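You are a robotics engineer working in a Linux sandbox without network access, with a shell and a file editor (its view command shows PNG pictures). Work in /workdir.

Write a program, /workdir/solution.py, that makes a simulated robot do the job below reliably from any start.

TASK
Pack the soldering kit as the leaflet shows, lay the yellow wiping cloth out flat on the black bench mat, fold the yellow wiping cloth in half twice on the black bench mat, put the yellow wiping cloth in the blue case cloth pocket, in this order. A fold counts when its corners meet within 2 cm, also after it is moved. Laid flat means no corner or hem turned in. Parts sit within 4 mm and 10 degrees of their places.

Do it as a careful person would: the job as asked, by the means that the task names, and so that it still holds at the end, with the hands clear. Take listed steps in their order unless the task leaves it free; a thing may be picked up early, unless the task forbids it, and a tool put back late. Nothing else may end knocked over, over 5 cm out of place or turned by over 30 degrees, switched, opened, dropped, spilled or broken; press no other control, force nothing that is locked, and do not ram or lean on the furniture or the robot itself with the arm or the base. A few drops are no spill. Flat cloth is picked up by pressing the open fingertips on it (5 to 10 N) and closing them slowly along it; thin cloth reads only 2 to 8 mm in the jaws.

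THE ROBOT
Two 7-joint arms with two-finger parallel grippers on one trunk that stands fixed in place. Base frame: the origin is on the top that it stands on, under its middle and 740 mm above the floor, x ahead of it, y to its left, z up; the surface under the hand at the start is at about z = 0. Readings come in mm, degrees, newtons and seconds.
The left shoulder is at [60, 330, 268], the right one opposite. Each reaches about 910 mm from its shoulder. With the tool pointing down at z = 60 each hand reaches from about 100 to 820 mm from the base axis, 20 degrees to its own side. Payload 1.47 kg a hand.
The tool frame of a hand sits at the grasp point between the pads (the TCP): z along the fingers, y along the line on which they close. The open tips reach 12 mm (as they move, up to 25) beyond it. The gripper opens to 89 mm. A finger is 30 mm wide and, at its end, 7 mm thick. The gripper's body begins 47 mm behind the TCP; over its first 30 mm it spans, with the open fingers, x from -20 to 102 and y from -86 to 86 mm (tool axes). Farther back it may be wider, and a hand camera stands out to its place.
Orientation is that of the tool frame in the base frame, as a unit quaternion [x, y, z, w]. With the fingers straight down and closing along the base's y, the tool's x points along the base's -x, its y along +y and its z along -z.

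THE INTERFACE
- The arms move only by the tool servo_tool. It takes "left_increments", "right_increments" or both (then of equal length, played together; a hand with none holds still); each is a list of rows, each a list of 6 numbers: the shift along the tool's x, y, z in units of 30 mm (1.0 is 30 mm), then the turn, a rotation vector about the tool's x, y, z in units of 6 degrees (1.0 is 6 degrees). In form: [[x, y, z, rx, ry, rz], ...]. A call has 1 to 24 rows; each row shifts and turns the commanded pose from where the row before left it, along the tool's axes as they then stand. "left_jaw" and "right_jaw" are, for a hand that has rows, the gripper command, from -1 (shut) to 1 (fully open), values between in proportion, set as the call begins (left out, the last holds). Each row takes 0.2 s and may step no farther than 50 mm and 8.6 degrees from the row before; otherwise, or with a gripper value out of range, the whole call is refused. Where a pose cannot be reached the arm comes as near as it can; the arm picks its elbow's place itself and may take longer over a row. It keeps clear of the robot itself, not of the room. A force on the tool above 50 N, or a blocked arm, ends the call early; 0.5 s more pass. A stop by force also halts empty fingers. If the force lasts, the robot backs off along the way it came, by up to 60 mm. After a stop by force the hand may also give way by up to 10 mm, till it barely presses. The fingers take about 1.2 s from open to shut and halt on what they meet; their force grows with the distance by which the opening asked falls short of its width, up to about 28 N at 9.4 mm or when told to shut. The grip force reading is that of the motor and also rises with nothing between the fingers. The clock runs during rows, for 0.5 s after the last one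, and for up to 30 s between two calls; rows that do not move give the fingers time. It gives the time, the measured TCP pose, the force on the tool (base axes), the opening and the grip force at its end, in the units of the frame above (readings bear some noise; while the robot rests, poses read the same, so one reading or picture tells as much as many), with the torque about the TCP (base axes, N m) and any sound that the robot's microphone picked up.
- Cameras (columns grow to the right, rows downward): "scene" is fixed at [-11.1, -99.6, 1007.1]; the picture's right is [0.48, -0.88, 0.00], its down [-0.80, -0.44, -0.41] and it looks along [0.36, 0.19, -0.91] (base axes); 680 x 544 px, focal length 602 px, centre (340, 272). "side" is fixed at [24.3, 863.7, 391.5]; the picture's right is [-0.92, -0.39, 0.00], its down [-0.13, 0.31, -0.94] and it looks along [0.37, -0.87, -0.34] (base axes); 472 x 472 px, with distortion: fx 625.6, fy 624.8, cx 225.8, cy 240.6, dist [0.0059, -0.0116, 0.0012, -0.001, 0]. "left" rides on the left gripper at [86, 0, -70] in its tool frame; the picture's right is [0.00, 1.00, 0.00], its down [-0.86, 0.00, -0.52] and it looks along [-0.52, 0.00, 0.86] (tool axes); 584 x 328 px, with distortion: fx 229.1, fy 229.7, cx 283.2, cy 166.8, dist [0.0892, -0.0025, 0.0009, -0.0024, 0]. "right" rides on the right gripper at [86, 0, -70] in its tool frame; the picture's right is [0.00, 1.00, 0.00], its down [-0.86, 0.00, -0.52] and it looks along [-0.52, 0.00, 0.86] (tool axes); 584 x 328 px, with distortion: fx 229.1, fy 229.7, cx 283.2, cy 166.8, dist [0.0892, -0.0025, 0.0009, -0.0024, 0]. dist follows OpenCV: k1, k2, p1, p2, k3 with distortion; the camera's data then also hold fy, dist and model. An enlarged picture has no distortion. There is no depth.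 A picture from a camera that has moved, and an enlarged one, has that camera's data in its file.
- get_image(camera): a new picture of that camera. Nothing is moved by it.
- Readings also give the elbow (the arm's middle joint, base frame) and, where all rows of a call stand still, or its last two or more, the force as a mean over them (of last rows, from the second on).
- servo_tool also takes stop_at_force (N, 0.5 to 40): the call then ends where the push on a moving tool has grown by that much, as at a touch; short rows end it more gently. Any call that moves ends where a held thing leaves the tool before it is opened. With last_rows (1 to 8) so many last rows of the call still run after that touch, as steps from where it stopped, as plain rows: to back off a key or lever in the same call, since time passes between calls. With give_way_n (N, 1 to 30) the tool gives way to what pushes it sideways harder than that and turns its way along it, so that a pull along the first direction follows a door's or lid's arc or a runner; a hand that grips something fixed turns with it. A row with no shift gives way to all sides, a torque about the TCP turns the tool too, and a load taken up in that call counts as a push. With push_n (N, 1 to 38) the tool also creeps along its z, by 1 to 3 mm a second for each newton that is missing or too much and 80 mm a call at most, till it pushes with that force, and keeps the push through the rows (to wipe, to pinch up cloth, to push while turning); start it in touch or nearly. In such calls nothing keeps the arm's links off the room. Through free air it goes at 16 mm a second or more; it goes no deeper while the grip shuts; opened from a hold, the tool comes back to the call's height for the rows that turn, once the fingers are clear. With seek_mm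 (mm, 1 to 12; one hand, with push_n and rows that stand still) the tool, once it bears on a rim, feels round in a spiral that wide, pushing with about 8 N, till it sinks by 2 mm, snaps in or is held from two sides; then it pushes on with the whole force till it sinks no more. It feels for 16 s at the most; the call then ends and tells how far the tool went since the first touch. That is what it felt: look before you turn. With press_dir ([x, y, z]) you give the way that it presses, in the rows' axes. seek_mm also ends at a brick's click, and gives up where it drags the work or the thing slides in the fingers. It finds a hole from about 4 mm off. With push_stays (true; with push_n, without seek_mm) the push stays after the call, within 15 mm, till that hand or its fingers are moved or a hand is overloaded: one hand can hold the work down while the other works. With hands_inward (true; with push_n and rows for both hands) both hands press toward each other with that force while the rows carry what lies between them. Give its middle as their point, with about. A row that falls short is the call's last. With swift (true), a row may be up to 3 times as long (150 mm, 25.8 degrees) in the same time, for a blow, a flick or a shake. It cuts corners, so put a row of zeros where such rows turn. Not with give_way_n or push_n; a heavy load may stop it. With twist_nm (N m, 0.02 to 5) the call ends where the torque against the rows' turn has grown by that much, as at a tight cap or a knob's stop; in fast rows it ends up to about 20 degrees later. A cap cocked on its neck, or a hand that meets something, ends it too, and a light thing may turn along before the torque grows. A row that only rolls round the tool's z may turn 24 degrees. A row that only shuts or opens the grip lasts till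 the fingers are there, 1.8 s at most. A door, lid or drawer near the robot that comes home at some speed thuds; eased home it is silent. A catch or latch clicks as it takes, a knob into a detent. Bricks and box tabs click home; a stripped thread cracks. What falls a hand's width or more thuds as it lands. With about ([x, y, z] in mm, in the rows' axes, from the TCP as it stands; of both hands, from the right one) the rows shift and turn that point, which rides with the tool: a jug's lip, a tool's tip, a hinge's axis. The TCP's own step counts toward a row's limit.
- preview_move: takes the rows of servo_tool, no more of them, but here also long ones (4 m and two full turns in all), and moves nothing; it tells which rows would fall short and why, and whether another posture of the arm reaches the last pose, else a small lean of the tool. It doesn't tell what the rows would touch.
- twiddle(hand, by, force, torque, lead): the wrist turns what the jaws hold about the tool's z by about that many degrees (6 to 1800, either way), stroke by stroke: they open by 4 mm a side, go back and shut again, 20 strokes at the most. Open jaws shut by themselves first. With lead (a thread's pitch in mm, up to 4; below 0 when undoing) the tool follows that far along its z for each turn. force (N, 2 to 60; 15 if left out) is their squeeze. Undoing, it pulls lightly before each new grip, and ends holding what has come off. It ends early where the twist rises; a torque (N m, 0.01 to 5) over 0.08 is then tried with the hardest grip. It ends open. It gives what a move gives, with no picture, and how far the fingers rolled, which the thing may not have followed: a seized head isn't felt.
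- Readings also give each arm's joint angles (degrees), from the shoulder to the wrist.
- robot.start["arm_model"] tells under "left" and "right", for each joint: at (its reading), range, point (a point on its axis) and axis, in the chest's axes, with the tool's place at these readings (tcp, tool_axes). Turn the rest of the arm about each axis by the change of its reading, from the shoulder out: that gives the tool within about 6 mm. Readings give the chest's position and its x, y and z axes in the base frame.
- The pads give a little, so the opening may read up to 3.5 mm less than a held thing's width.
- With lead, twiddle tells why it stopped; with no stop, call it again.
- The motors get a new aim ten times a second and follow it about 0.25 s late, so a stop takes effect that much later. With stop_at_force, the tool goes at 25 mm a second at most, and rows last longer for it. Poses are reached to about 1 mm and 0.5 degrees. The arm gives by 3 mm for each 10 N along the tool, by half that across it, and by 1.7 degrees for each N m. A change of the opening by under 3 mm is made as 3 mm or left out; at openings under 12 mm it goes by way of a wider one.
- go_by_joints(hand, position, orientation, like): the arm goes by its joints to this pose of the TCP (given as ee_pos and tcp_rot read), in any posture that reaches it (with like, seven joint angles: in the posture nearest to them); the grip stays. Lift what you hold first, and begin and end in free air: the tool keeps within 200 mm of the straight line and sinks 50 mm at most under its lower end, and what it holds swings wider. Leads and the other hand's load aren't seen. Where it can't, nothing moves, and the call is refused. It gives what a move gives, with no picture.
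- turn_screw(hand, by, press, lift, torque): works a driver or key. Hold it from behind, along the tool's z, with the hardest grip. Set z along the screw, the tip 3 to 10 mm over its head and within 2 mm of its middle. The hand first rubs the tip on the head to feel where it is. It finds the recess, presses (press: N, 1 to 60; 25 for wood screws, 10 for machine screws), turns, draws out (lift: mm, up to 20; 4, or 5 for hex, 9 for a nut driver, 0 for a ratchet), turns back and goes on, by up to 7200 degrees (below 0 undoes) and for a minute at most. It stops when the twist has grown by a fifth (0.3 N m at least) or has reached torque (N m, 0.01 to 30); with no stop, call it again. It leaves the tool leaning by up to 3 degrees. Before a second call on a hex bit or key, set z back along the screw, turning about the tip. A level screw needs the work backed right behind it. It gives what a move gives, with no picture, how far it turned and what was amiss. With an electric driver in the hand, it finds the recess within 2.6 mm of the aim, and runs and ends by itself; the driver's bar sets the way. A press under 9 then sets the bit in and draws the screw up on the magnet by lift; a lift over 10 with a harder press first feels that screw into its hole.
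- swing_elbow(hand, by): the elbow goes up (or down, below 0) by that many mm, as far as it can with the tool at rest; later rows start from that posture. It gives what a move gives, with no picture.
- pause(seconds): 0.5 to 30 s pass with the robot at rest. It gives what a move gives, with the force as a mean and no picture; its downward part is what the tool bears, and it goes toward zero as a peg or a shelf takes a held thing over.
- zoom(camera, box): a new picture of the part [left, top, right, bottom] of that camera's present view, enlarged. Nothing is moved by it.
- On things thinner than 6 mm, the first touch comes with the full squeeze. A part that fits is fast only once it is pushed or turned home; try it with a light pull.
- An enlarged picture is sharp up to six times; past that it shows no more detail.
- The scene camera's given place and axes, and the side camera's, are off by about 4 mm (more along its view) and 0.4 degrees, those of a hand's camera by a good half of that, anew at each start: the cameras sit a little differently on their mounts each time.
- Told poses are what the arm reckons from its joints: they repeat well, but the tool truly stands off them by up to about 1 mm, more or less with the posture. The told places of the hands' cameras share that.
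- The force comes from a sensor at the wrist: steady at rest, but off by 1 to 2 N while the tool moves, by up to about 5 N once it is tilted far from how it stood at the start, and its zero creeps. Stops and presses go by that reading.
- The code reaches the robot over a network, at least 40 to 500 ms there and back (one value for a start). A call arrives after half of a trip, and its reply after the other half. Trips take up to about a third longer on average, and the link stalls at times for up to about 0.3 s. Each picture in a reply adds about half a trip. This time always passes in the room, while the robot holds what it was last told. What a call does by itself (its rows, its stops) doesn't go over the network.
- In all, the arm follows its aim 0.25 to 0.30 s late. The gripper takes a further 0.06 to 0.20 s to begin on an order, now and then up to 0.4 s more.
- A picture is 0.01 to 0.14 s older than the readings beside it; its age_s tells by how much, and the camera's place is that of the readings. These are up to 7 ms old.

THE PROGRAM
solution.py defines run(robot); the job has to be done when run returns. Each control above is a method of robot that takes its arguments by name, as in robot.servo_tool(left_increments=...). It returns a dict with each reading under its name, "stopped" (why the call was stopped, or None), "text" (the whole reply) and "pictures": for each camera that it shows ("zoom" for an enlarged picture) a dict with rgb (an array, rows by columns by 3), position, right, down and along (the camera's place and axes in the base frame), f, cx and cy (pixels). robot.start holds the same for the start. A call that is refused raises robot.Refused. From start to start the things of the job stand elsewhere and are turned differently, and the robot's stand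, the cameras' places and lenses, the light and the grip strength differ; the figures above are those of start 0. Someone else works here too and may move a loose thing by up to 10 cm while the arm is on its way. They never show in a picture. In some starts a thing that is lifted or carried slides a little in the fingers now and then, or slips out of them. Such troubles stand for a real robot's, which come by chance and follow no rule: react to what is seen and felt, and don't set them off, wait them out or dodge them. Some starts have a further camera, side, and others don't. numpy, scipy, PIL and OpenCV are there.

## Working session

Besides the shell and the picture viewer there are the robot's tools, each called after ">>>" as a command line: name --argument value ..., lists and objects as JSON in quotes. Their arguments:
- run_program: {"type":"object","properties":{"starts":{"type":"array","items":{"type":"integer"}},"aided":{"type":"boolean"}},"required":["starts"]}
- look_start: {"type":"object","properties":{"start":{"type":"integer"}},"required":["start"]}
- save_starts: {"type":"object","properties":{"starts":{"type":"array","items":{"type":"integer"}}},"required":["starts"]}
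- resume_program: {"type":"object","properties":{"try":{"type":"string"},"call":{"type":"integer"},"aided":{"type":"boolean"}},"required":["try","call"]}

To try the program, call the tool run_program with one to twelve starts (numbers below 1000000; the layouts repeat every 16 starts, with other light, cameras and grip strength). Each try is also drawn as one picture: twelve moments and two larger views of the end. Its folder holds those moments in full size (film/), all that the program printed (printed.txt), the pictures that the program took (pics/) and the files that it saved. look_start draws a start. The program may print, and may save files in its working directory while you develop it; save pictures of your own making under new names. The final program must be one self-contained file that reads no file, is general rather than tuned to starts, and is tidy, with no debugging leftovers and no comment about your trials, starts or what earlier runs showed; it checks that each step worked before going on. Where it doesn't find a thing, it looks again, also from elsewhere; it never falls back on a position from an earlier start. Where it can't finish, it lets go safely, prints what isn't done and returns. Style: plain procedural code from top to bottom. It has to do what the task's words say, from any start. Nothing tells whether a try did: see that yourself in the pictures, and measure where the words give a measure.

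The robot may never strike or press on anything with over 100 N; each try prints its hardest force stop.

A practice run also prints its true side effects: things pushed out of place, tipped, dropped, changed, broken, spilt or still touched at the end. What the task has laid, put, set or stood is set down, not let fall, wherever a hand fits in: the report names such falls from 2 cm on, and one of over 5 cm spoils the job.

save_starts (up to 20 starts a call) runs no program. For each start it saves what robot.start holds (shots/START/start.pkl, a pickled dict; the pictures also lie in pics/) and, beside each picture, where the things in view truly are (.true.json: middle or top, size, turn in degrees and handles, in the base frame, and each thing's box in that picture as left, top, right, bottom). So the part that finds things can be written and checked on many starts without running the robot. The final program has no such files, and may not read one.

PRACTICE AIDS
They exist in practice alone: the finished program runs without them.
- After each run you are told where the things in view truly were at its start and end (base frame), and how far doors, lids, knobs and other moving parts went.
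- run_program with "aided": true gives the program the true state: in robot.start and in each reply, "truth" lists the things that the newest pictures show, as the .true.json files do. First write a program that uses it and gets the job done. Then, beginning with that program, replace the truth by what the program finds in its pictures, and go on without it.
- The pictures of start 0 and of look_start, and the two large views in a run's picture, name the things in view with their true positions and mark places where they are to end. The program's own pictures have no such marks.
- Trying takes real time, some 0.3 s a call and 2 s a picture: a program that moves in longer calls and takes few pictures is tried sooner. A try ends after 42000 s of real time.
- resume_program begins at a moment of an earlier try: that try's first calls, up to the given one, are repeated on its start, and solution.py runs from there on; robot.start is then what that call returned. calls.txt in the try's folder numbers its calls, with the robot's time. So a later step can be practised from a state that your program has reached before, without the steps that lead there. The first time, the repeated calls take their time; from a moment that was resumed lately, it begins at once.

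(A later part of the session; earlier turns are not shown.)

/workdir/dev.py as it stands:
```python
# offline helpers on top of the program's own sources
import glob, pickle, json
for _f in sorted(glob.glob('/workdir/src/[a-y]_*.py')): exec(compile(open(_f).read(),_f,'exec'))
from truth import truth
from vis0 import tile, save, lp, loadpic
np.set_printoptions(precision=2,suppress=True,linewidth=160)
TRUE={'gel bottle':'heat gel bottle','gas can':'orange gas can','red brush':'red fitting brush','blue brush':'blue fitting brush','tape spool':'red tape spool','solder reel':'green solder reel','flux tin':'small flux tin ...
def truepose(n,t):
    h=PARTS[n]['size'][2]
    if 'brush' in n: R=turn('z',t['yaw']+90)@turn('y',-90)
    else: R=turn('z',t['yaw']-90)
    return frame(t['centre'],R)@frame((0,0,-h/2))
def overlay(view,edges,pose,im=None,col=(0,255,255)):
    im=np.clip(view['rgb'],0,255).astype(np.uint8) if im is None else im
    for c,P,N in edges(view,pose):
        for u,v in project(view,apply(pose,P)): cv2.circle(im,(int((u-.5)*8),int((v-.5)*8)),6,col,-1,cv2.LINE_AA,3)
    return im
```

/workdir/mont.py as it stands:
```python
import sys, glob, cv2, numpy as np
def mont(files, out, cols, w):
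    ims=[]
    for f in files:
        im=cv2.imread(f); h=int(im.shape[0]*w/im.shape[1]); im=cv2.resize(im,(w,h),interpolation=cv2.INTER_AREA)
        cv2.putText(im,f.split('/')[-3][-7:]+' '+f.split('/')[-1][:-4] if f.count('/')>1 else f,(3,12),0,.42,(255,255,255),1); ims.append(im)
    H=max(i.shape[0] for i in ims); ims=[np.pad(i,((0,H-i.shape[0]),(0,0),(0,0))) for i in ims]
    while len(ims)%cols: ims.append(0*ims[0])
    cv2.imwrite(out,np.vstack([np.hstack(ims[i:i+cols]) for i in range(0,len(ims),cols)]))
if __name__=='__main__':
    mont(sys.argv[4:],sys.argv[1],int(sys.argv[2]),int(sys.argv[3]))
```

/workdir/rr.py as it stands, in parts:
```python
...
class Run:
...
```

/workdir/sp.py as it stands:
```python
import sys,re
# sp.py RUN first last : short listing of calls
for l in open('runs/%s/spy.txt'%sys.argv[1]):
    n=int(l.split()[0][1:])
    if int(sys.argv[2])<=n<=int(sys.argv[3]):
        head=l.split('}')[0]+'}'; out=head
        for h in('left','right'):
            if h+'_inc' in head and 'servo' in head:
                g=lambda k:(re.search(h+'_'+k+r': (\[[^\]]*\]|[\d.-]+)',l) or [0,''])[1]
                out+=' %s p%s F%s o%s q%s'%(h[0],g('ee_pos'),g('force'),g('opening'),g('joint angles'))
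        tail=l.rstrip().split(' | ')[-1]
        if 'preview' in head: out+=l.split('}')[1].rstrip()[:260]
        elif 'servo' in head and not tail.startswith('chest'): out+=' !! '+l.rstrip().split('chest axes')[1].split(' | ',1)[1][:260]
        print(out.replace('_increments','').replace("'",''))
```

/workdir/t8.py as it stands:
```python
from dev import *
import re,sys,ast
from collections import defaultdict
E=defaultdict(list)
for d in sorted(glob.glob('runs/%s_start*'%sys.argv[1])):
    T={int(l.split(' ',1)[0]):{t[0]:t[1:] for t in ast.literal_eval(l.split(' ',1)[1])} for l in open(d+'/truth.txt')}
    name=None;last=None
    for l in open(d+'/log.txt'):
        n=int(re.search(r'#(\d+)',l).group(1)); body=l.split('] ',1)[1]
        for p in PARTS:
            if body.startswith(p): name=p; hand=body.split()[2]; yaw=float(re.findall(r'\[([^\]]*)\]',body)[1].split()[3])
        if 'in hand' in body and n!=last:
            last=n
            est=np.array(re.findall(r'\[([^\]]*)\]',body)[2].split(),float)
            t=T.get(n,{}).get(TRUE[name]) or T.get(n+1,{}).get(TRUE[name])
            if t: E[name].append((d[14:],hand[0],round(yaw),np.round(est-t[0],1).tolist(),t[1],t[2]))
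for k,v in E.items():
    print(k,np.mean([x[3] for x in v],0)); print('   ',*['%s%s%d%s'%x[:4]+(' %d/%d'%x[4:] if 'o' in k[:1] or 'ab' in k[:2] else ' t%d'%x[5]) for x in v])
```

```bash
cd /workdir
cut -c1-210 runs/011_start0/log.txt | grep -v "in hand\|  case\|before grip" | sed -n 1,60p
```

```text
[  81  30.4 #14] calibrate scene 0.96 [ 2.6 -2.4  1.7]
[ 101  39.1 #17] calibrate right 0.97 [-0.2  2.1  5.1]
[ 101  39.1 #17] case [345.8 329.4   0. ] -0.01 [array([ 2.6, -2.4,  1.7]), array([-1.3, -3.4,  1.2]), array([-0.2,  2.1,  5.1])]
[ 137  49.5 #21] missing []
[ 166  49.5 #23] gel bottle left 1.0 [418.8 151.5  66.5  45.    0.    0. ] [315.6 342.3  68.5  45.    0.    0. ] [126, 126, 114]
[ 229  77.3 #32]   gripped 0.64 [-0.3 -1.   0. ] 32.0
[ 251  83.6 #35]   carried None 32.0
[ 278  90.3 #40]   lowered (0, 0) False [-0.1  0.1  0.2 -0.  -0.  -0.4] [-0.8, -0.2, 3.3]
[ 292  93.8 #43]   seated 0.61 [-1.6 -1.7  2.7] 0.5415883
[ 299  93.8 #45] gas can left 0.0 [416.3 -84.8  80.9  45.    0.    0. ] [315.6 403.3  82.9  45.    0.    0. ] [177, 177, 129]
[ 347 112.6 #55]   gripped 0.44 [-0.4 -0.9 -0. ] 40.0
[ 378 121.5 #58]   carried None 40.0
[ 409 128.4 #63]   lowered (0, 0) False [-0.3  0.2  0.2  0.  -0.1  0.2] [0.0, -0.4, -0.7]
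[ 424 132.7 #66]   seated 0.74 [-2.4 -0.7  1.8] 0.67800903
[ 442 137.7 #70] red brush right 2.5 [259.2  80.9  32.8  -2.9 -23.    0. ] [315.6 271.4  67.6 -90.   67.    0. ] [138, 138, 114]
[ 500 156.4 #79]   gripped 0.43 [ 0.   1.1 -0. ] 22.1
[ 549 168.3 #83]   carried None 22.1
[ 573 173.8 #87]   rim (0, 0) [-1.   0.6  1.4  0.2  0.1 -0.1] [0.1, 0.9, 0.6] [-0.09, -0.03, -0.02]
[ 591 177.9 #90]   rim (1.6, 0) [ 0.1  0.8  1.4 -0.4  0.1  0. ] [0.6, 0.7, 0.7] [-0.11, 0.02, 0.03]
[ 611 182.2 #93]   rim (-1.6, 0) [ 0.3  0.8  1.6  0.2 -0.4  0.3] [0.2, 0.8, 0.7] [-0.1, -0.01, 0.0]
[ 644 189.0 #99]   rim (0, 0) [ 0.7  0.5  1.2 -0.1  0.   0.1] [0.1, 0.5, 0.7] [-0.09, -0.03, -0.01]
[ 662 193.2 #102]   rim (0, 1.5) [ 0.4  0.1  1.3 -0.2 -0.   0.1] [0.2, 0.6, 0.5] [-0.06, -0.01, 0.01]
[ 682 197.2 #105]   rim (0, -1.5) [ 0.8  0.2  1.1 -0.2 -0.1  0. ] [0.0, 0.6, 0.5] [-0.06, 0.01, 0.01]
[ 714 204.2 #111]   rim (0, 0) [ 0.5  0.4  1.1 -0.1  0.2 -0.1] [0.1, 0.2, 0.6] [-0.08, -0.01, -0.01]
[ 734 208.5 #114]   rim (3.2, 0) [-0.1  0.2  1.1 -0.3  0.3 -0.1] [0.2, 0.9, 0.3] [-0.07, 0.0, 0.01]
[ 751 212.6 #117]   rim (-3.2, 0) [ 0.3  0.2  1.  -0.  -0.2  0.1] [0.1, 0.8, 0.5] [-0.1, -0.01, 0.0]
[ 763 215.1 #119] LOST red brush 22.1 [313.9 272.  113.5 -90.1  42.1  -0.6]
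[ 880 241.5 #132] red brush right 2.6 [273.1  90.7  32.8  -1.4 -23.    0. ] [315.6 271.4  67.6 -90.   67.    0. ] [138, 138, 114]
[ 948 261.6 #141]   gripped 0.38 [0.  0.8 0.3] 22.1
[1004 273.2 #145]   carried None 22.1
[1034 279.0 #149]   rim (0, 0) [ 0.6  0.3  0.1 -0.1 -0.1 -0.2] [0.1, 0.5, 0.4] [-0.04, 0.01, 0.01]
[1056 283.3 #152]   rim (1.6, 0) [ 0.6  0.5  0.1 -0.1 -0.   0. ] [0.2, 0.3, 0.8] [-0.07, 0.04, 0.02]
[1077 287.6 #155]   rim (-1.6, 0) [0.7 0.6 0.3 0.4 0.  0.1] [0.1, 0.6, 0.5] [-0.06, -0.01, 0.0]
[1112 294.4 #161]   rim (0, 0) [-0.6  0.7 -0.2  0.3 -0.1 -0.1] [0.0, 0.4, 0.9] [-0.06, -0.02, -0.01]
[1132 298.6 #164]   rim (0, 1.5) [ 0.2 -0.1 -0.1 -0.2 -0.1 -0.1] [0.4, 0.3, 0.6] [-0.02, 0.0, 0.01]
[1154 303.1 #167]   rim (0, -1.5) [ 0.8  0.3 -0.1  0.1 -0.4 -0.1] [0.2, 0.4, 0.7] [-0.05, 0.02, 0.01]
[1191 310.2 #173]   rim (0, 0) [-0.6  0.3  0.   0.  -0.3 -0.1] [0.4, 0.3, 0.8] [-0.06, 0.02, 0.02]
[1213 314.6 #176]   rim (3.2, 0) [ 0.3  0.4 -0.1 -0.  -0.1  0.2] [0.2, 0.2, 0.6] [-0.04, 0.0, 0.0]
[1236 318.9 #179]   rim (-3.2, 0) [-0.1  0.7 -0.1 -0.1 -0.3  0.1] [0.1, 0.2, 0.6] [-0.05, 0.01, 0.01]
[1246 321.2 #181] LOST red brush 22.1 [315.2 269.1 113.5 -90.1  38.1   0.1]
[1368 347.2 #194] red brush right 2.6 [288.6  89.9  32.8  -1.4 -23.   -0. ] [315.6 271.4  67.6 -90.   67.    0. ] [138, 138, 114]
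[1431 367.3 #203]   gripped 0.43 [0.  0.6 0.2] 22.1
[1489 379.4 #207]   carried None 22.1
[1519 385.1 #211]   rim (0, 0) [-0.   0.5 -0.4 -0.1  0.  -0.1] [0.3, 0.4, 0.7] [-0.04, 0.01, 0.01]
[1542 389.5 #214]   rim (1.6, 0) [-0.1  0.1 -0.2 -0.1  0.1  0. ] [0.3, 0.3, 0.3] [-0.01, 0.0, 0.01]
[1564 394.0 #217]   rim (-1.6, 0) [-0.4  0.7 -0.1 -0.3  0.1 -0.2] [0.6, 0.7, 0.7] [-0.08, 0.03, 0.04]
[1595 400.4 #223]   rim (0, 0) [ 0.1  1.   4.9 -0.3 -0.1  0. ] [0.1, 0.6, 0.3] [-0.05, 0.0, 0.0]
[1616 404.3 #226]   rim (0, 1.5) [ 0.1  0.1  5.  -0.3 -0.1  0.1] [0.1, 0.5, 0.7] [-0.07, 0.01, 0.0]
[1636 408.1 #229]   rim (0, -1.5) [ 0.3 -0.2  5.   0.   0.4 -0. ] [0.5, 0.5, 0.2] [-0.02, 0.04, 0.03]
[1669 414.3 #235]   rim (0, 0) [ 0.6 -0.4  4.9 -0.   0.   0.3] [0.6, 0.5, 0.5] [-0.04, 0.04, 0.03]
[1688 417.9 #238]   rim (3.2, 0) [-0.4  0.8  4.8  0.  -0.3 -0. ] [0.4, 0.5, 0.6] [-0.05, 0.04, 0.02]
[1706 421.7 #241]   rim (-3.2, 0) [-0.4  0.2  4.8 -0.1  0.   0.5] [0.3, 0.4, 0.7] [-0.08, 0.01, 0.01]
[1715 424.0 #243] LOST red brush 22.1 [315.1 272.6 113.3 -90.1  38.5  -0.5]
[1804 450.0 #254] NO WAY red brush
[1812 450.0 #256] blue brush right 3.1 [233.8  24.4  32.8   5.3 -23.    0. ] [315.6 227.5  67.6 -90.   67.    0. ] [126, 126, 114]
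[1866 470.3 #265]   gripped 0.35 [0.  1.1 0.6] 22.1
[1908 482.4 #269]   carried None 22.1
[1937 489.9 #274]   lowered (0, 0) True [-0.   1.5  3.2 -0.1 -0.7  0.1] [-0.1, 1.7, 0.3]
[1950 493.2 #277]   seated 0.44 [ 2.3  3.8 -3.6] 0.19602054
[1955 493.2 #279] tape spool right 4.3 [412.2 -26.9  37.8 -30.    0.    0. ] [253.6 256.4  39.8 -15.    0.    0. ] [92, 92, 92, 68]
```

```bash
cd /workdir && cut -c1-230 runs/011_start0/log.txt | sed -n 20,34p; python3 sp.py 011_start0 76 88 | cut -c1-260; ls runs/011_start0/pics | grep right.png | sed -n 1,12p; ls runs/011_start0/pics | grep zoom.png | sed -n 10,22p; python3 t8.py 011 2>&1 | grep brush | cut -c1-200
```

```text
[ 385 121.5 #60]   case 0.94 [-0.1  0.1  0.4]
[ 409 128.4 #63]   lowered (0, 0) False [-0.3  0.2  0.2  0.  -0.1  0.2] [0.0, -0.4, -0.7]
[ 424 132.7 #66]   seated 0.74 [-2.4 -0.7  1.8] 0.67800903
[ 442 137.7 #70] red brush right 2.5 [259.2  80.9  32.8  -2.9 -23.    0. ] [315.6 271.4  67.6 -90.   67.    0. ] [138, 138, 114]
[ 491 154.1 #77]   before grip False 0.54 [-0.2  0.2  0. ]
[ 500 156.4 #79]   gripped 0.43 [ 0.   1.1 -0. ] 22.1
[ 549 168.3 #83]   carried None 22.1
[ 551 168.3 #84]   in hand 0.31 [ 0.4 -0.2  1.1] [ 0. -0.  0.] at [316.9 291.  110.7]
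[ 551 168.3 #84]   in hand 0.43 [-0.5  0.1 -0. ] [ 0.  24.8  0. ] at [317.1 290.9 115.1]
[ 555 168.3 #85]   case 0.93 [-0.2  0.2 -0.7]
[ 573 173.8 #87]   rim (0, 0) [-1.   0.6  1.4  0.2  0.1 -0.1] [0.1, 0.9, 0.6] [-0.09, -0.03, -0.02]
[ 591 177.9 #90]   rim (1.6, 0) [ 0.1  0.8  1.4 -0.4  0.1  0. ] [0.6, 0.7, 0.7] [-0.11, 0.02, 0.03]
[ 611 182.2 #93]   rim (-1.6, 0) [ 0.3  0.8  1.6  0.2 -0.4  0.3] [0.2, 0.8, 0.7] [-0.1, -0.01, 0.0]
[ 626 184.4 #96]   in hand 0.29 [-3.1  0.   3.7] [ 0. -1. -0.] at [314.8 294.6 110.6]
[ 626 184.4 #96]   in hand 0.27 [ 4.6 -0.1 11.6] [ 0.   1.2 -0. ] at [314.7 287.  119.1]
#76 servo_tool real 9.4 sim 154.1 {right: 2, stop_at_force: 6} r p[261.6, 81.6, 33.3] F[0.1, 0.4, 0.2] o35.5 q[59.6, 17.0, 10.0, 133.7, -51.0, 32.5, -63.7]
#77 zoom real 2.3 sim 154.1 {camera: right, box: [91, 74, 467, 286]}
#78 servo_tool real 6.6 sim 156.4 {right: 1, right_jaw: -0.752808988764045} r p[261.4, 81.5, 33.4] F[-0.1, 0.5, 0.1] o22.1 q[59.7, 17.2, 10.1, 133.4, -50.9, 33.1, -63.7]
#79 zoom real 2.4 sim 156.4 {camera: right, box: [93, 74, 469, 285]}
#80 servo_tool real 9.4 sim 159.1 {right: 6} r p[261.6, 80.8, 137.5] F[0.3, 0.3, -0.2] o22.1 q[57.1, 2.2, 14.9, 133.2, -34.4, 43.9, -80.2]
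#81 servo_tool real 23.7 sim 165.0 {right: 24} r p[306.1, 237.5, 138.3] F[-0.1, 0.7, -0.1] o22.1 q[31.7, 25.2, 31.9, 115.5, 76.7, 23.3, -116.5]
#82 servo_tool real 11.7 sim 167.2 {right: 6} r p[315.5, 271.8, 138.5] F[-0.1, 0.5, -0.3] o22.1 q[32.0, 31.0, 33.1, 111.8, 131.6, 24.9, -161.9]
#83 servo_tool real 4.0 sim 168.3 {right: 1} r p[316.3, 270.8, 113.2] F[-0.3, 0.7, -0.3] o22.1 q[33.2, 33.9, 31.3, 111.2, 132.4, 26.3, -164.3]
#84 zoom real 2.4 sim 168.3 {camera: right, box: [95, 74, 470, 285]}
#85 get_image real 3.5 sim 168.3 {camera: right}
#86 servo_tool real 9.3 sim 171.9 {right: 6} r p[314.7, 272.3, 107.8] F[0.2, 0.3, -0.2] o22.1 q[45.7, 31.7, 25.9, 110.2, 63.4, 4.9, -88.2]
#87 servo_tool real 8.6 sim 173.8 {right: 6, stop_at_force: 3} r p[313.6, 273.1, 103.4] F[0.1, 0.9, 0.6] o22.1 q[45.3, 32.4, 26.6, 109.9, 63.9, 4.4, -89.1] !! stopped in row 5 (right hand): the force on the tool changed by as much as was asked; the commanded p
#88 servo_tool real 6.5 sim 175.0 {right: 1} r p[314.3, 272.3, 107.4] F[-0.3, 0.7, -0.1] o22.1 q[46.7, 31.5, 24.8, 110.3, 62.2, 5.1, -86.9]
000_right.png
095_right.png
108_right.png
122_right.png
135_right.png
166_right.png
179_right.png
192_right.png
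205_right.png
235_right.png
247_right.png
260_right.png
070_zoom.png
072_zoom.png
077_zoom.png
099_zoom.png
101_zoom.png
107_zoom.png
121_zoom.png
134_zoom.png
160_zoom.png
170_zoom.png
172_zoom.png
178_zoom.png
191_zoom.png
red brush [0.37 1.81 0.46]
blue brush [ 0.09  2.06 -1.31]
```

```bash
cd /workdir && python3 mont.py v/m.png 2 800 runs/011_start0/pics/{101,107,121}_zoom.png runs/011_start0/pics/108_right.png; grep "^8[45] " runs/011_start0/truth.txt | tr ')' '\n' | grep "red fit"
```

```text
, ('red fitting brush', [316.0, 291.0, 112.0], -178.0, 0, None
, ('red fitting brush', [316.0, 291.0, 112.0], -178.0, 0, None
```

View /workdir/v/m.png

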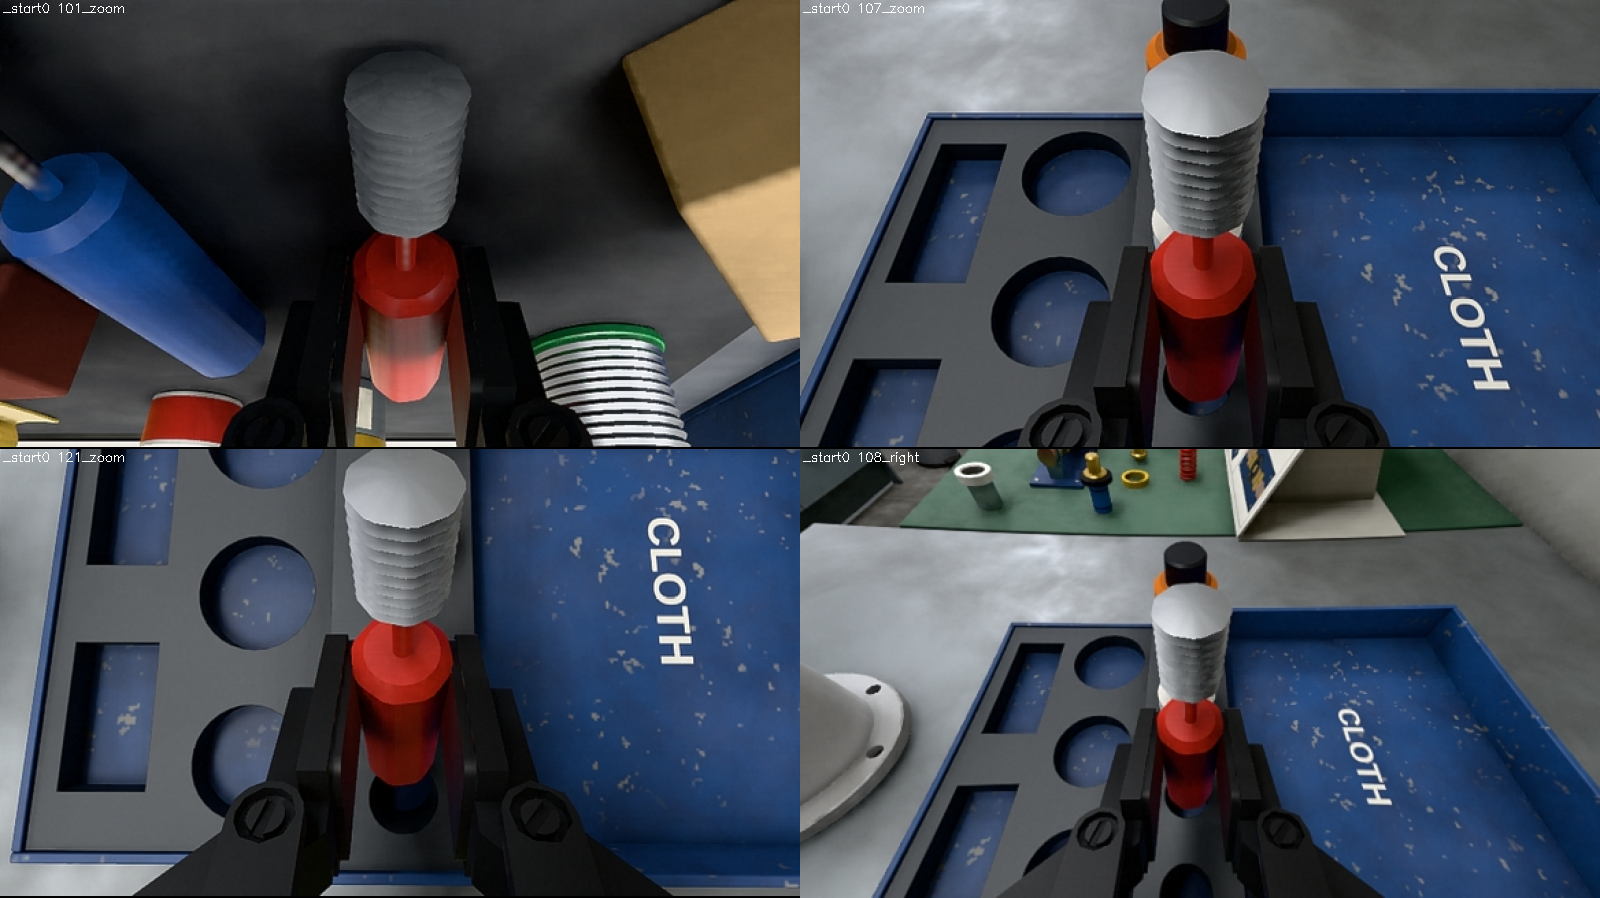

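```bash
cd /workdir && for s in 5 14; do echo == $s; cut -c1-250 runs/011_start$s/log.txt | grep -v "in hand\|  case\|seated\|carried None\|lowered (0, 0) F\|gripped\|before grip False 0.[3-9]\|cannot" | cut -c1-170 | head -60; done; cat rr.py t8.py
```

```text
== 5
[  12   4.2 #1]   rewinding right [-86.1, -24.1, 32.4, 112.7, 12.7, 88.0, 153.5]
[  99  38.0 #15] calibrate scene 0.99 [-0.3  2.5 -4.4]
[ 120  45.6 #18] calibrate right 0.97 [-1.5  0.4 -0.1]
[ 120  45.6 #18] case [344.5 179.3   0. ] -0.11 [array([-0.3,  2.5, -4.4]), array([ 2.6, -0.7,  3.4]), array([-1.5,  0.4, -0.1])]
[ 253  84.4 #31] missing []
[ 259  84.4 #33] gel bottle right 0.0 [ 377.7 -120.    66.5 -105.     0.     0. ] [ 314.4  192.2   68.5 -105.1    0.     0. ] [126, 126, 114]
[ 382 116.3 #55] gas can right 0.0 [ 140.6 -132.7   80.9 -105.     0.     0. ] [ 314.5  253.2   82.9 -105.1    0.     0. ] [177, 177, 129]
[ 404 125.2 #60]   not picked None 54.4
[ 465 141.6 #69] gas can left 0.0 [ 143.2 -132.9   80.9   45.     0.     0. ] [314.5 253.2  82.9  44.9   0.    0. ] [177, 177, 129]
[ 487 150.1 #73]   not picked None 54.0
[ 549 167.7 #82] gas can left 0.0 [ 143.2 -132.6   80.9   45.     0.     0. ] [314.5 253.2  82.9  44.9   0.    0. ] [177, 177, 129]
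[ 566 175.3 #86]   not picked None 54.0
[ 629 192.6 #95] gas can left 0.0 [ 143.3 -132.9   80.9   45.     0.     0. ] [314.5 253.2  82.9  44.9   0.    0. ] [177, 177, 129]
[ 649 200.5 #99]   not picked None 54.0
[ 754 231.5 #114] gas can right 0.0 [ 140.8 -132.7   80.9 -105.     0.     0. ] [ 314.5  253.2   82.9 -105.1    0.     0. ] [177, 177, 129]
[ 772 238.8 #118]   not picked None 54.4
[ 841 255.6 #127] gas can left 0.0 [ 143.1 -133.    80.9   45.     0.     0. ] [314.5 253.2  82.9  44.9   0.    0. ] [177, 177, 129]
[ 857 263.5 #131]   not picked None 54.0
[ 857 263.5 #131] NOT PACKED gas can
[ 881 273.1 #134]   rewinding left [-101.6, 83.4, 141.8, 104.9, -62.7, 136.2, -131.4]
[ 902 277.9 #137] red brush right 3.0 [272.1 -82.8  32.8   3.3 -23.   -0. ] [314.2 121.4  67.6 -90.1  67.    0. ] [138, 138, 114]
[1076 315.2 #160] blue brush right 1.8 [ 262.2 -142.1   32.8    1.4  -23.     0. ] [314.1  77.5  67.6 -90.1  67.    0. ] [174, 174, 114]
[1129 331.5 #168]   before grip True 0.77 [ 0.  -0.3  0. ]
[1134 333.0 #169]   not picked None 36.0
[1138 333.0 #171] blue brush right 1.8 [ 261.8 -141.5   32.8    1.4  -23.     0. ] [314.1  77.5  67.6 -90.1  67.    0. ] [174, 174, 114]
[1158 338.5 #176]   before grip True 0.76 [ 0.5 -0.1  0. ]
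[1163 340.2 #177]   not picked None 36.0
[1166 340.2 #179] blue brush right 1.8 [ 261.7 -141.7   32.8    1.3  -23.     0. ] [314.1  77.5  67.6 -90.1  67.    0. ] [174, 174, 114]
[1186 345.7 #184]   before grip True 0.79 [-0.2 -0.1  0. ]
[1192 347.3 #185]   not picked None 36.0
[1195 347.3 #187] blue brush right 1.8 [ 262.4 -141.7   32.8    1.4  -23.     0. ] [314.1  77.5  67.6 -90.1  67.    0. ] [174, 174, 114]
[1216 352.7 #192]   before grip True 0.79 [-0.3  0.   0. ]
[1220 354.3 #193]   not picked None 36.0
[1223 354.3 #195] blue brush right 1.8 [ 262.3 -141.8   32.8    1.3  -23.     0. ] [314.1  77.5  67.6 -90.1  67.    0. ] [174, 174, 114]
[1243 359.7 #200]   before grip True 0.77 [-0.2  0.2  0. ]
[1248 361.3 #201]   not picked None 36.0
[1252 361.3 #203] blue brush right 1.8 [ 262.3 -141.9   32.8    1.3  -23.     0. ] [314.1  77.5  67.6 -90.1  67.    0. ] [174, 174, 114]
[1272 366.7 #208]   before grip True 0.78 [ 0.2 -0.3  0. ]
[1278 368.4 #209]   not picked None 36.0
[1278 368.4 #209] NOT PACKED blue brush
[1282 368.4 #211] tape spool right 5.0 [309.7  -9.1  37.8 -15.    0.    0. ] [252.2 106.5  39.8  -0.1   0.    0. ] [92, 92, 68]
[1400 394.9 #233] solder reel right 0.8 [396.9 -14.   43.1 -15.    0.    0. ] [252.3 175.4  45.1 -15.1   0.    0. ] [97, 97, 97, 73]
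[1462 412.8 #245]   carried stopped in row 1 (right hand): the held thing left the tool; the commanded pose is now the measured one 35.6
[1462 412.8 #245] LOST solder reel 35.6 [395.9 -12.7  97.3 -15.1  -0.1   0.2]
[2092 634.7 #345] NOT PACKED solder reel
[2096 634.7 #347] flux tin left 1.2 [ 363.1 -232.8   39.3   15.     0.     0. ] [252.5 249.3  41.3  14.9   0.    0. ] [93, 93, 93, 69]
[2199 665.8 #365]   lowered (0, 0) True [ 0.6 -0.7  1.6 -0.3 -0.2 -0.1] [-0.5, -0.6, 0.7]
[2215 668.3 #370] olive box left 3.9 [192.4  24.3  40.6 165.6   0.    0. ] [195.3 124.6  42.6  89.9   0.    0. ] [83, 83, 71]
[2282 688.5 #381]   carried stopped in row 2 (left hand): the held thing left the tool; the commanded pose is now the measured one 21.2
[2282 688.5 #381] LOST olive box 21.2 [192.3  23.7  82.  165.3   0.    0.1]
[2319 698.1 #387] olive box right 4.0 [188.1  25.5  40.6 -10.6   0.    0. ] [195.3 124.6  42.6 -90.1   0.    0. ] [83, 83, 71]
[2423 730.5 #409] abrasive block right 4.9 [ 266.7 -239.4   39.6  -84.7    0.     0. ] [195.5 227.4  41.6 -90.1   0.    0. ] [94, 94, 70]
== 14
[  74  28.6 #14] calibrate scene 0.98 [ 1.7 -2.  -3.3]
[  93  36.8 #17] calibrate right 0.97 [0.4 3.2 2.9]
[  93  36.8 #17] case [345.3 329.5   0. ] 0.29 [array([ 1.7, -2. , -3.3]), array([ 1.2, -1.1, -2.5]), array([0.4, 3.2, 2.9])]
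[ 128  46.5 #21] missing []
[ 154  46.5 #23] gel bottle left 1.0 [372.9 141.8  66.5  90.    0.    0. ] [315.  342.2  68.5  90.3   0.    0. ] [126, 126, 114]
[ 271  88.1 #45] gas can left 0.0 [406.7  70.9  80.9  60.    0.    0. ] [314.7 403.2  82.9  60.3   0.    0. ] [177, 177, 129]
[ 379 120.8 #66] NO WAY red brush
[ 394 125.4 #70] blue brush right 2.8 [364.3  -5.3  32.8   0.2 -23.    0. ] [315.6 227.5  67.6 -89.7  67.    0. ] [138, 138, 114]
[ 544 162.9 #93] tape spool right 4.2 [265.1 -79.8  37.8 -15.    0.    0. ] [253.5 256.   39.8 -14.7   0.    0. ] [92, 92, 68]
[ 701 205.4 #119] solder reel left 1.6 [297.8 132.7  43.1  15.    0.    0. ] [253.1 324.9  45.1  15.3   0.    0. ] [97, 97, 97, 73]
[ 824 235.8 #142] flux tin left 1.2 [161.7  72.6  39.3  15.    0.    0. ] [252.8 398.8  41.3  15.3   0.    0. ] [105, 105, 69]
[ 973 271.3 #161]   rim (0, 0) [-25.7 -88.6  49.8  -0.2  -0.9  -0.3] [0.5, 0.0, -0.3] [-0.01, 0.06, 0.03]
[1082 286.2 #166]   lowered (1.6, 0) False [-27.7 -85.8  21.5   0.2   0.2   0.2] [-8.6, -2.6, 12.6]
[1082 286.2 #166]   rim (1.6, 0) [-27.7 -85.8   7.5   0.2   0.2   0.2] [-8.6, -2.6, 12.6] [0.0, 0.04, 0.07]
[1178 299.8 #171]   lowered (-1.6, 0) False [-24.5 -84.7  21.2   0.2   0.1   0.2] [-7.9, -1.9, 11.5]
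[1178 299.8 #171]   rim (-1.6, 0) [-24.5 -84.7   7.2   0.2   0.1   0.2] [-7.9, -1.9, 11.5] [-0.02, 0.08, 0.08]
[1297 315.7 #179]   rim (0, 0) [-31.5 -87.4   4.9   0.3   0.4   0.3] [-7.4, -1.7, 10.3] [-0.02, 0.07, 0.07]
[1397 329.8 #184]   lowered (0, 1.5) False [-30.9 -88.8  18.7   0.3   0.4   0.3] [-6.7, -1.4, 9.6]
[1397 329.8 #184]   rim (0, 1.5) [-30.9 -88.8   4.7   0.3   0.4   0.3] [-6.7, -1.4, 9.6] [-0.04, 0.07, 0.07]
[1493 343.7 #189]   lowered (0, -1.5) False [-31.4 -85.9  18.6   0.3   0.4   0.3] [-6.2, -1.4, 8.6]
[1493 343.7 #189]   rim (0, -1.5) [-31.4 -85.9   4.6   0.3   0.4   0.3] [-6.2, -1.4, 8.6] [-0.02, 0.07, 0.06]
[1605 359.7 #197]   rim (0, 0) [-31.9 -87.4   3.6   0.4   0.5   0.3] [-5.7, -1.1, 7.9] [-0.04, 0.04, 0.07]
[1702 373.9 #202]   lowered (3.2, 0) False [-34.9 -88.1  17.5   0.4   0.5   0.3] [-5.1, -0.9, 7.2]
[1702 373.9 #202]   rim (3.2, 0) [-34.9 -88.1   3.5   0.4   0.5   0.3] [-5.1, -0.9, 7.2] [-0.06, 0.07, 0.06]
[1785 387.7 #207]   lowered (-3.2, 0) False [-28.6 -86.5  17.3   0.4   0.5   0.3] [-4.6, -0.7, 6.7]
[1785 387.7 #207]   rim (-3.2, 0) [-28.6 -86.5   3.3   0.4   0.5   0.3] [-4.6, -0.7, 6.7] [-0.05, 0.07, 0.06]
[1794 389.6 #209] LOST flux tin 50.4 [228.2 316.3  61.9  15.5   1.    0.4]
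[1868 412.0 #218]   rewinding left [84.8, -87.0, -34.3, 103.5, -66.0, 142.2, -128.3]
[1881 414.0 #222] flux tin left 2.2 [173.5  75.4  39.3  15.    0.    0. ] [252.8 398.8  41.3  15.3   0.    0. ] [105, 105, 69]
[2001 453.0 #247] olive box right 4.3 [215.6 147.9  40.6  -6.    0.    0. ] [196.5 273.7  42.6 -89.7   0.    0. ] [71, 71, 71]
[2036 467.0 #254]   before grip False 1.0 [ 0.2 -0.2  0. ]
[2075 478.7 #262]   rim (0, 0) [ 0.3  0.5  0.1 -0.1 -0.1 -0.2] [0.0, -0.2, 1.2] [0.0, -0.02, 0.01]
[2093 483.6 #266]   lowered (1.6, 0) False [-0.5 -0.1  0.4 -0.1  0.4  0.2] [0.1, -0.1, -0.4]
[2157 500.0 #290] abrasive block left 8.8 [203.  -95.   41.2  82.8  20.    0. ] [195.9 381.8  43.2  90.3  20.    0. ] [131, 131, 131, 71]
[2271 532.5 #307]   rim (0, 0) [ 0.2  0.8 -0.1 -0.2  0.1 -0.1] [0.6, 0.7, 0.9] [-0.06, 0.08, -0.01]
[2284 536.2 #310]   rim (1.6, 0) [-0.3  0.2  0.1 -0.2  0.1 -0.1] [1.0, -0.2, 0.7] [0.03, 0.08, -0.01]
[2298 539.9 #313]   rim (-1.6, 0) [ 0.8  0.8 -0.1  0.3  0.2 -0.1] [0.9, 0.4, 0.5] [-0.04, 0.06, 0.0]
[2325 545.7 #319]   rim (0, 0) [ 0.1  0.3  0.  -0.1 -0.1 -0.1] [0.5, 0.6, 1.2] [-0.06, 0.08, -0.01]
[2344 549.5 #322]   rim (0, 1.5) [-0.4  0.3 -0.4 -0.1  0.3  0. ] [0.9, 0.5, 0.7] [-0.06, 0.09, -0.02]
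[2363 553.3 #325]   rim (0, -1.5) [ 0.1  0.8 -0.3 -0.   0.3 -0.1] [0.7, 0.1, 0.7] [-0.05, 0.12, -0.02]
[2389 559.8 #331]   rim (0, 0) [ 0.2  1.   0.1 -0.1 -0.   0.2] [0.6, 0.3, 0.9] [-0.05, 0.09, 0.0]
[2403 563.5 #334]   rim (3.2, 0) [ 0.2  0.2  0.   0.2 -0.  -0.1] [0.7, -0.3, 1.1] [-0.08, 0.12, -0.01]
[2415 567.2 #337]   rim (-3.2, 0) [ 0.1  0.7  0.1 -0.3 -0.  -0. ] [1.0, 0.5, 1.0] [-0.08, 0.09, 0.0]
[2423 569.1 #339] LOST abrasive block 32.1 [195.7 383.9  70.   89.8  19.5   0.3]
[2890 707.3 #395] abrasive block left 9.8 [325.8  62.4  41.2   9.   20.    0. ] [195.9 381.8  43.2  90.3  20.    0. ] [167, 167, 71]
[2915 716.4 #399]   not picked None 46.1
[3145 794.8 #440] abrasive block left 9.9 [326.3  62.6  41.2   8.9  20.    0. ] [195.9 381.8  43.2  90.3  20.    0. ] [167, 167, 71]
[3169 804.3 #444]   not picked None 46.1
[3273 840.3 #464] abrasive block left 9.8 [326.1  62.4  41.2   9.   20.    0. ] [195.9 381.8  43.2  90.3  20.    0. ] [119, 119, 119, 71]
[3303 849.3 #468]   not picked None 46.1
[3303 849.3 #468] NOT PACKED abrasive block
# replay helpers: the pictures, truths and calibrations of a run
from dev import *
import re,ast,os
def log(*a): pass
import dev; dev.log=log
class Run:
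    def __init__(s,d):
        s.d=d=d if '/' in d else 'runs/'+d
        s.T={int(l.split(' ',1)[0]):{t[0]:t[1:] for t in ast.literal_eval(l.split(' ',1)[1])} for l in open(d+'/truth.txt')} if os.path.exists(d+'/truth.txt') else {}
        calls=[(int(l.split()[0][1:]),re.search(r"'camera': '(\w+)'",l).group(1)) for l in open(d+'/spy.txt') if l.split()[1] in('get_image','zoom')]
        fs=[f[:-4] for f in sorted(glob.glob(d+'/pics/*.png'),key=lambda f:int(os.path.basename(f).split('_')[0])) if '/000_' not in f]
        s.pics={n:(c,f) for (n,c),f in zip(calls,fs)}
        s.g={c:white_gains(loadpic(d+'/pics/000_'+c)['rgb']) for c in('scene','left','right')}
        s.m={c:np.eye(4) for c in s.g}
        s.log=[(int(re.search(r'#(\d+)',l).group(1)),l.split('] ',1)[1].rstrip()) for l in open(d+'/log.txt') if l.startswith('[')]
        if os.path.exists(d+'/mounts.pkl'): s.m,s.case=lp(d+'/mounts.pkl')
    def view(s,n):
        c,f=s.pics[n]; return prepare(loadpic(f),s.g[c],s.m[c])
    def calibrate(s):
        ns=[n for n,(c,f) in s.pics.items() if 'zoom' in f][:5]
        vs=[s.view(n) for n in ns[:3]]
        s.case,s.m['left'],_=snap(vs,case_edges(),find_case(vs[-1])[0],(20,20,0,0,0,5),10,(2,2,2,.2,.2,.2))
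        _,s.m['scene'],_=snap([s.view(ns[3])],case_edges(),s.case,(0,)*6,15,(4,4,6,.4,.4,.4))
        _,s.m['right'],_=snap([s.view(ns[4])],case_edges(),s.case,(0,)*6,15,(2,2,2,.2,.2,.2))
        pickle.dump((s.m,s.case),open(s.d+'/mounts.pkl','wb'))
    def true(s,n,name):
        t=s.T.get(n,{}).get(TRUE[name])
        return t and truepose(name,dict(centre=t[0],yaw=t[1]))
from dev import *
import re,sys,ast
from collections import defaultdict
E=defaultdict(list)
for d in sorted(glob.glob('runs/%s_start*'%sys.argv[1])):
    T={int(l.split(' ',1)[0]):{t[0]:t[1:] for t in ast.literal_eval(l.split(' ',1)[1])} for l in open(d+'/truth.txt')}
    name=None;last=None
    for l in open(d+'/log.txt'):
        n=int(re.search(r'#(\d+)',l).group(1)); body=l.split('] ',1)[1]
        for p in PARTS:
            if body.startswith(p): name=p; hand=body.split()[2]; yaw=float(re.findall(r'\[([^\]]*)\]',body)[1].split()[3])
        if 'in hand' in body and n!=last:
            last=n
            est=np.array(re.findall(r'\[([^\]]*)\]',body)[2].split(),float)
            t=T.get(n,{}).get(TRUE[name]) or T.get(n+1,{}).get(TRUE[name])
            if t: E[name].append((d[14:],hand[0],round(yaw),np.round(est-t[0],1).tolist(),t[1],t[2]))
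for k,v in E.items():
    print(k,np.mean([x[3] for x in v],0)); print('   ',*['%s%s%d%s'%x[:4]+(' %d/%d'%x[4:] if 'o' in k[:1] or 'ab' in k[:2] else ' t%d'%x[5]) for x in v])
```

```bash
cd /workdir && python3 sp.py 011_start14 138 162 | grep -v "zoom\|get_image" | cut -c1-330; python3 - <<'E'
import pickle
m=pickle.load(open('shots/0/start.pkl','rb'))['arm_model']
for j in m['left']['joints'] if 'joints' in m['left'] else [m['left']]: print(j)
E
```

```text
#138 servo_tool real 5.4 sim 234.6 {left: 1, left_jaw: 0.2134831460674158} l p[253.2, 326.6, 45.2] F[0.3, 0.1, 0.2] o54.0 q[27.2, -43.7, -44.5, 181.0, -45.1, 43.4, -136.2]
#139 servo_tool real 4.2 sim 235.8 {left: 2} l p[252.7, 326.8, 83.8] F[0.2, 0.2, 0.4] o54.0 q[27.3, -57.1, -38.7, 179.0, -38.2, 58.2, -137.8]
#141 preview_move real 2.4 sim 235.8 {left: 4} every row is in reach
#142 preview_move real 3.1 sim 235.8 {left: 8} every row is in reach
#143 servo_tool real 4.7 sim 238.8 {left: 1, left_jaw: 0.4831460674157304} l p[252.6, 326.5, 83.8] F[0.2, 0.2, 0.4] o65.9 q[27.4, -57.0, -38.7, 178.9, -38.1, 58.2, -137.8]
#144 servo_tool real 3.4 sim 239.8 {left: 1} l p[252.8, 327.1, 99.6] F[0.3, 0.0, 0.2] o65.9 q[27.9, -60.7, -36.5, 177.6, -35.6, 62.9, -138.1]
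#145 servo_tool real 9.8 sim 242.6 {left: 9} l p[160.2, 72.4, 98.7] F[0.3, 0.4, 0.2] o65.9 q[74.4, -26.2, -6.4, 165.3, -4.3, 41.1, -93.4]
#147 servo_tool real 4.5 sim 244.2 {left: 1} l p[161.4, 73.5, 94.3] F[0.1, 0.1, 0.3] o65.9 q[74.2, -25.5, -6.7, 165.6, -4.4, 39.9, -93.7]
#148 servo_tool real 7.7 sim 247.2 {left: 2, stop_at_force: 6} l p[161.9, 73.5, 39.9] F[0.0, 0.1, 0.5] o65.9 q[74.3, -12.9, -6.9, 168.2, -4.1, 24.4, -93.4]
#150 servo_tool real 4.3 sim 249.1 {left: 1, left_jaw: -0.0786516853932584} l p[161.7, 73.7, 39.7] F[-0.1, 0.6, 0.8] o51.2 q[74.3, -12.9, -6.9, 168.3, -4.2, 24.4, -93.5]
#152 servo_tool real 6.5 sim 251.4 {left: 5} l p[162.2, 73.3, 105.7] F[0.0, 0.3, -0.5] o51.2 q[73.6, -27.9, -5.8, 165.1, -4.3, 42.4, -93.2]
#153 servo_tool real 11.9 sim 254.2 {left: 14} l p[227.6, 312.2, 105.6] F[0.1, 0.1, -0.2] o51.2 q[35.9, -77.5, -40.9, 180.2, -40.8, 77.2, -128.8]
#154 servo_tool real 4.5 sim 255.1 {left: 6} l p[227.6, 312.2, 105.6] F[0.2, 0.2, -0.2] o51.2 q[36.0, -77.3, -40.9, 180.2, -40.8, 77.2, -128.8]
#157 servo_tool real 6.6 sim 257.2 {left: 11} l p[227.6, 312.2, 105.6] F[0.2, 0.2, -0.3] o51.2 q[36.0, -77.3, -40.9, 180.2, -40.8, 77.2, -128.8]
#158 servo_tool real 28.7 sim 262.8 {left: 24, stop_at_force: 3} l p[227.6, 312.2, 105.6] F[0.1, 0.2, -0.5] o51.2 q[36.0, -77.3, -40.9, 180.2, -40.8, 77.2, -128.8]
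#159 servo_tool real 29.0 sim 268.3 {left: 24, stop_at_force: 3} l p[227.6, 312.2, 105.6] F[0.2, 0.2, -0.2] o51.2 q[36.0, -77.3, -40.9, 180.2, -40.8, 77.2, -128.8]
#160 servo_tool real 10.0 sim 270.3 {left: 6, stop_at_force: 3} l p[227.6, 312.2, 105.6] F[0.3, 0.1, -0.2] o51.2 q[36.0, -77.3, -40.9, 180.2, -40.8, 77.2, -128.8]
#161 servo_tool real 5.1 sim 271.3 {left: 4, stop_at_force: 7} l p[227.6, 312.2, 105.6] F[0.5, 0.0, -0.3] o51.2 q[36.0, -77.3, -40.9, 180.2, -40.8, 77.2, -128.8]
#162 servo_tool real 12.7 sim 273.3 {left: 6} l p[225.4, 311.2, 64.5] F[-10.4, -0.4, 16.0] o50.4 q[47.7, -86.9, -67.5, 181.1, -66.8, 87.5, -115.7]
{'at': [61.34, -25.84, -23.42, 123.17, -10.11, 80.93, -138.31], 'range': [[-175.0, 175.0], [-116.0, 118.0], [-175.0, 175.0], [-3.0, 181.0], [-175.0, 175.0], [-95.0, 178.0], [-175.0, 175.0]], 'point': [[60.0, 330.0, 0.0], [60.0, 330.0, 0.0], [-1.2, 442.0, 263.8], [37.9, 414.0, 284.7], [308.6, 191.4, 306.1], [308.6, 191.4, 306.1], [365.4, 140.9, 209.1]], 'axis': [[0.0, 0.0, -1.0], [0.8775, 0.4797, 0.0], [0.209, -0.3824, -0.9001], [0.6336, 0.754, -0.1732], [-0.7379, 0.6563, 0.1576], [0.6646, 0.7472, 0.0002], [-0.0001, -0.0002, 1.0]], 'slides': [False, False, False, False, False, False, False], 'tcp': [365.4, 140.9, 59.3], 'tool_axes': [[-1.0, -0.0006, -0.0001], [-0.0006, 1.0, 0.0002], [0.0001, 0.0002, -1.0]]}
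```

```bash
cd /workdir && ls runs/011_start14/film; python3 - <<'E'
from rr import *
from mont import mont
r=Run('011_start5')
print([(n,c) for n,(c,f) in r.pics.items() if 55<n<75 or 240<n<262])
mont([r.pics[n][1]+'.png' for n in (60,73)]+['runs/011_start14/film/'+sorted(os.listdir('runs/011_start14/film'))[4]]+[f+'.png' for n,(c,f) in r.pics.items() if 245<n<252][:1],'v/m.png',2,700)
E
```

```text
00_0s.png
01_42s.png
02_67s.png
03_102s.png
04_151s.png
05_219s.png
06_280s.png
07_394s.png
08_541s.png
09_707s.png
10_786s.png
11_858s.png
[(60, 'right'), (64, 'scene'), (67, 'left'), (73, 'left'), (241, 'right'), (243, 'right'), (248, 'scene'), (251, 'left'), (257, 'right')]
```

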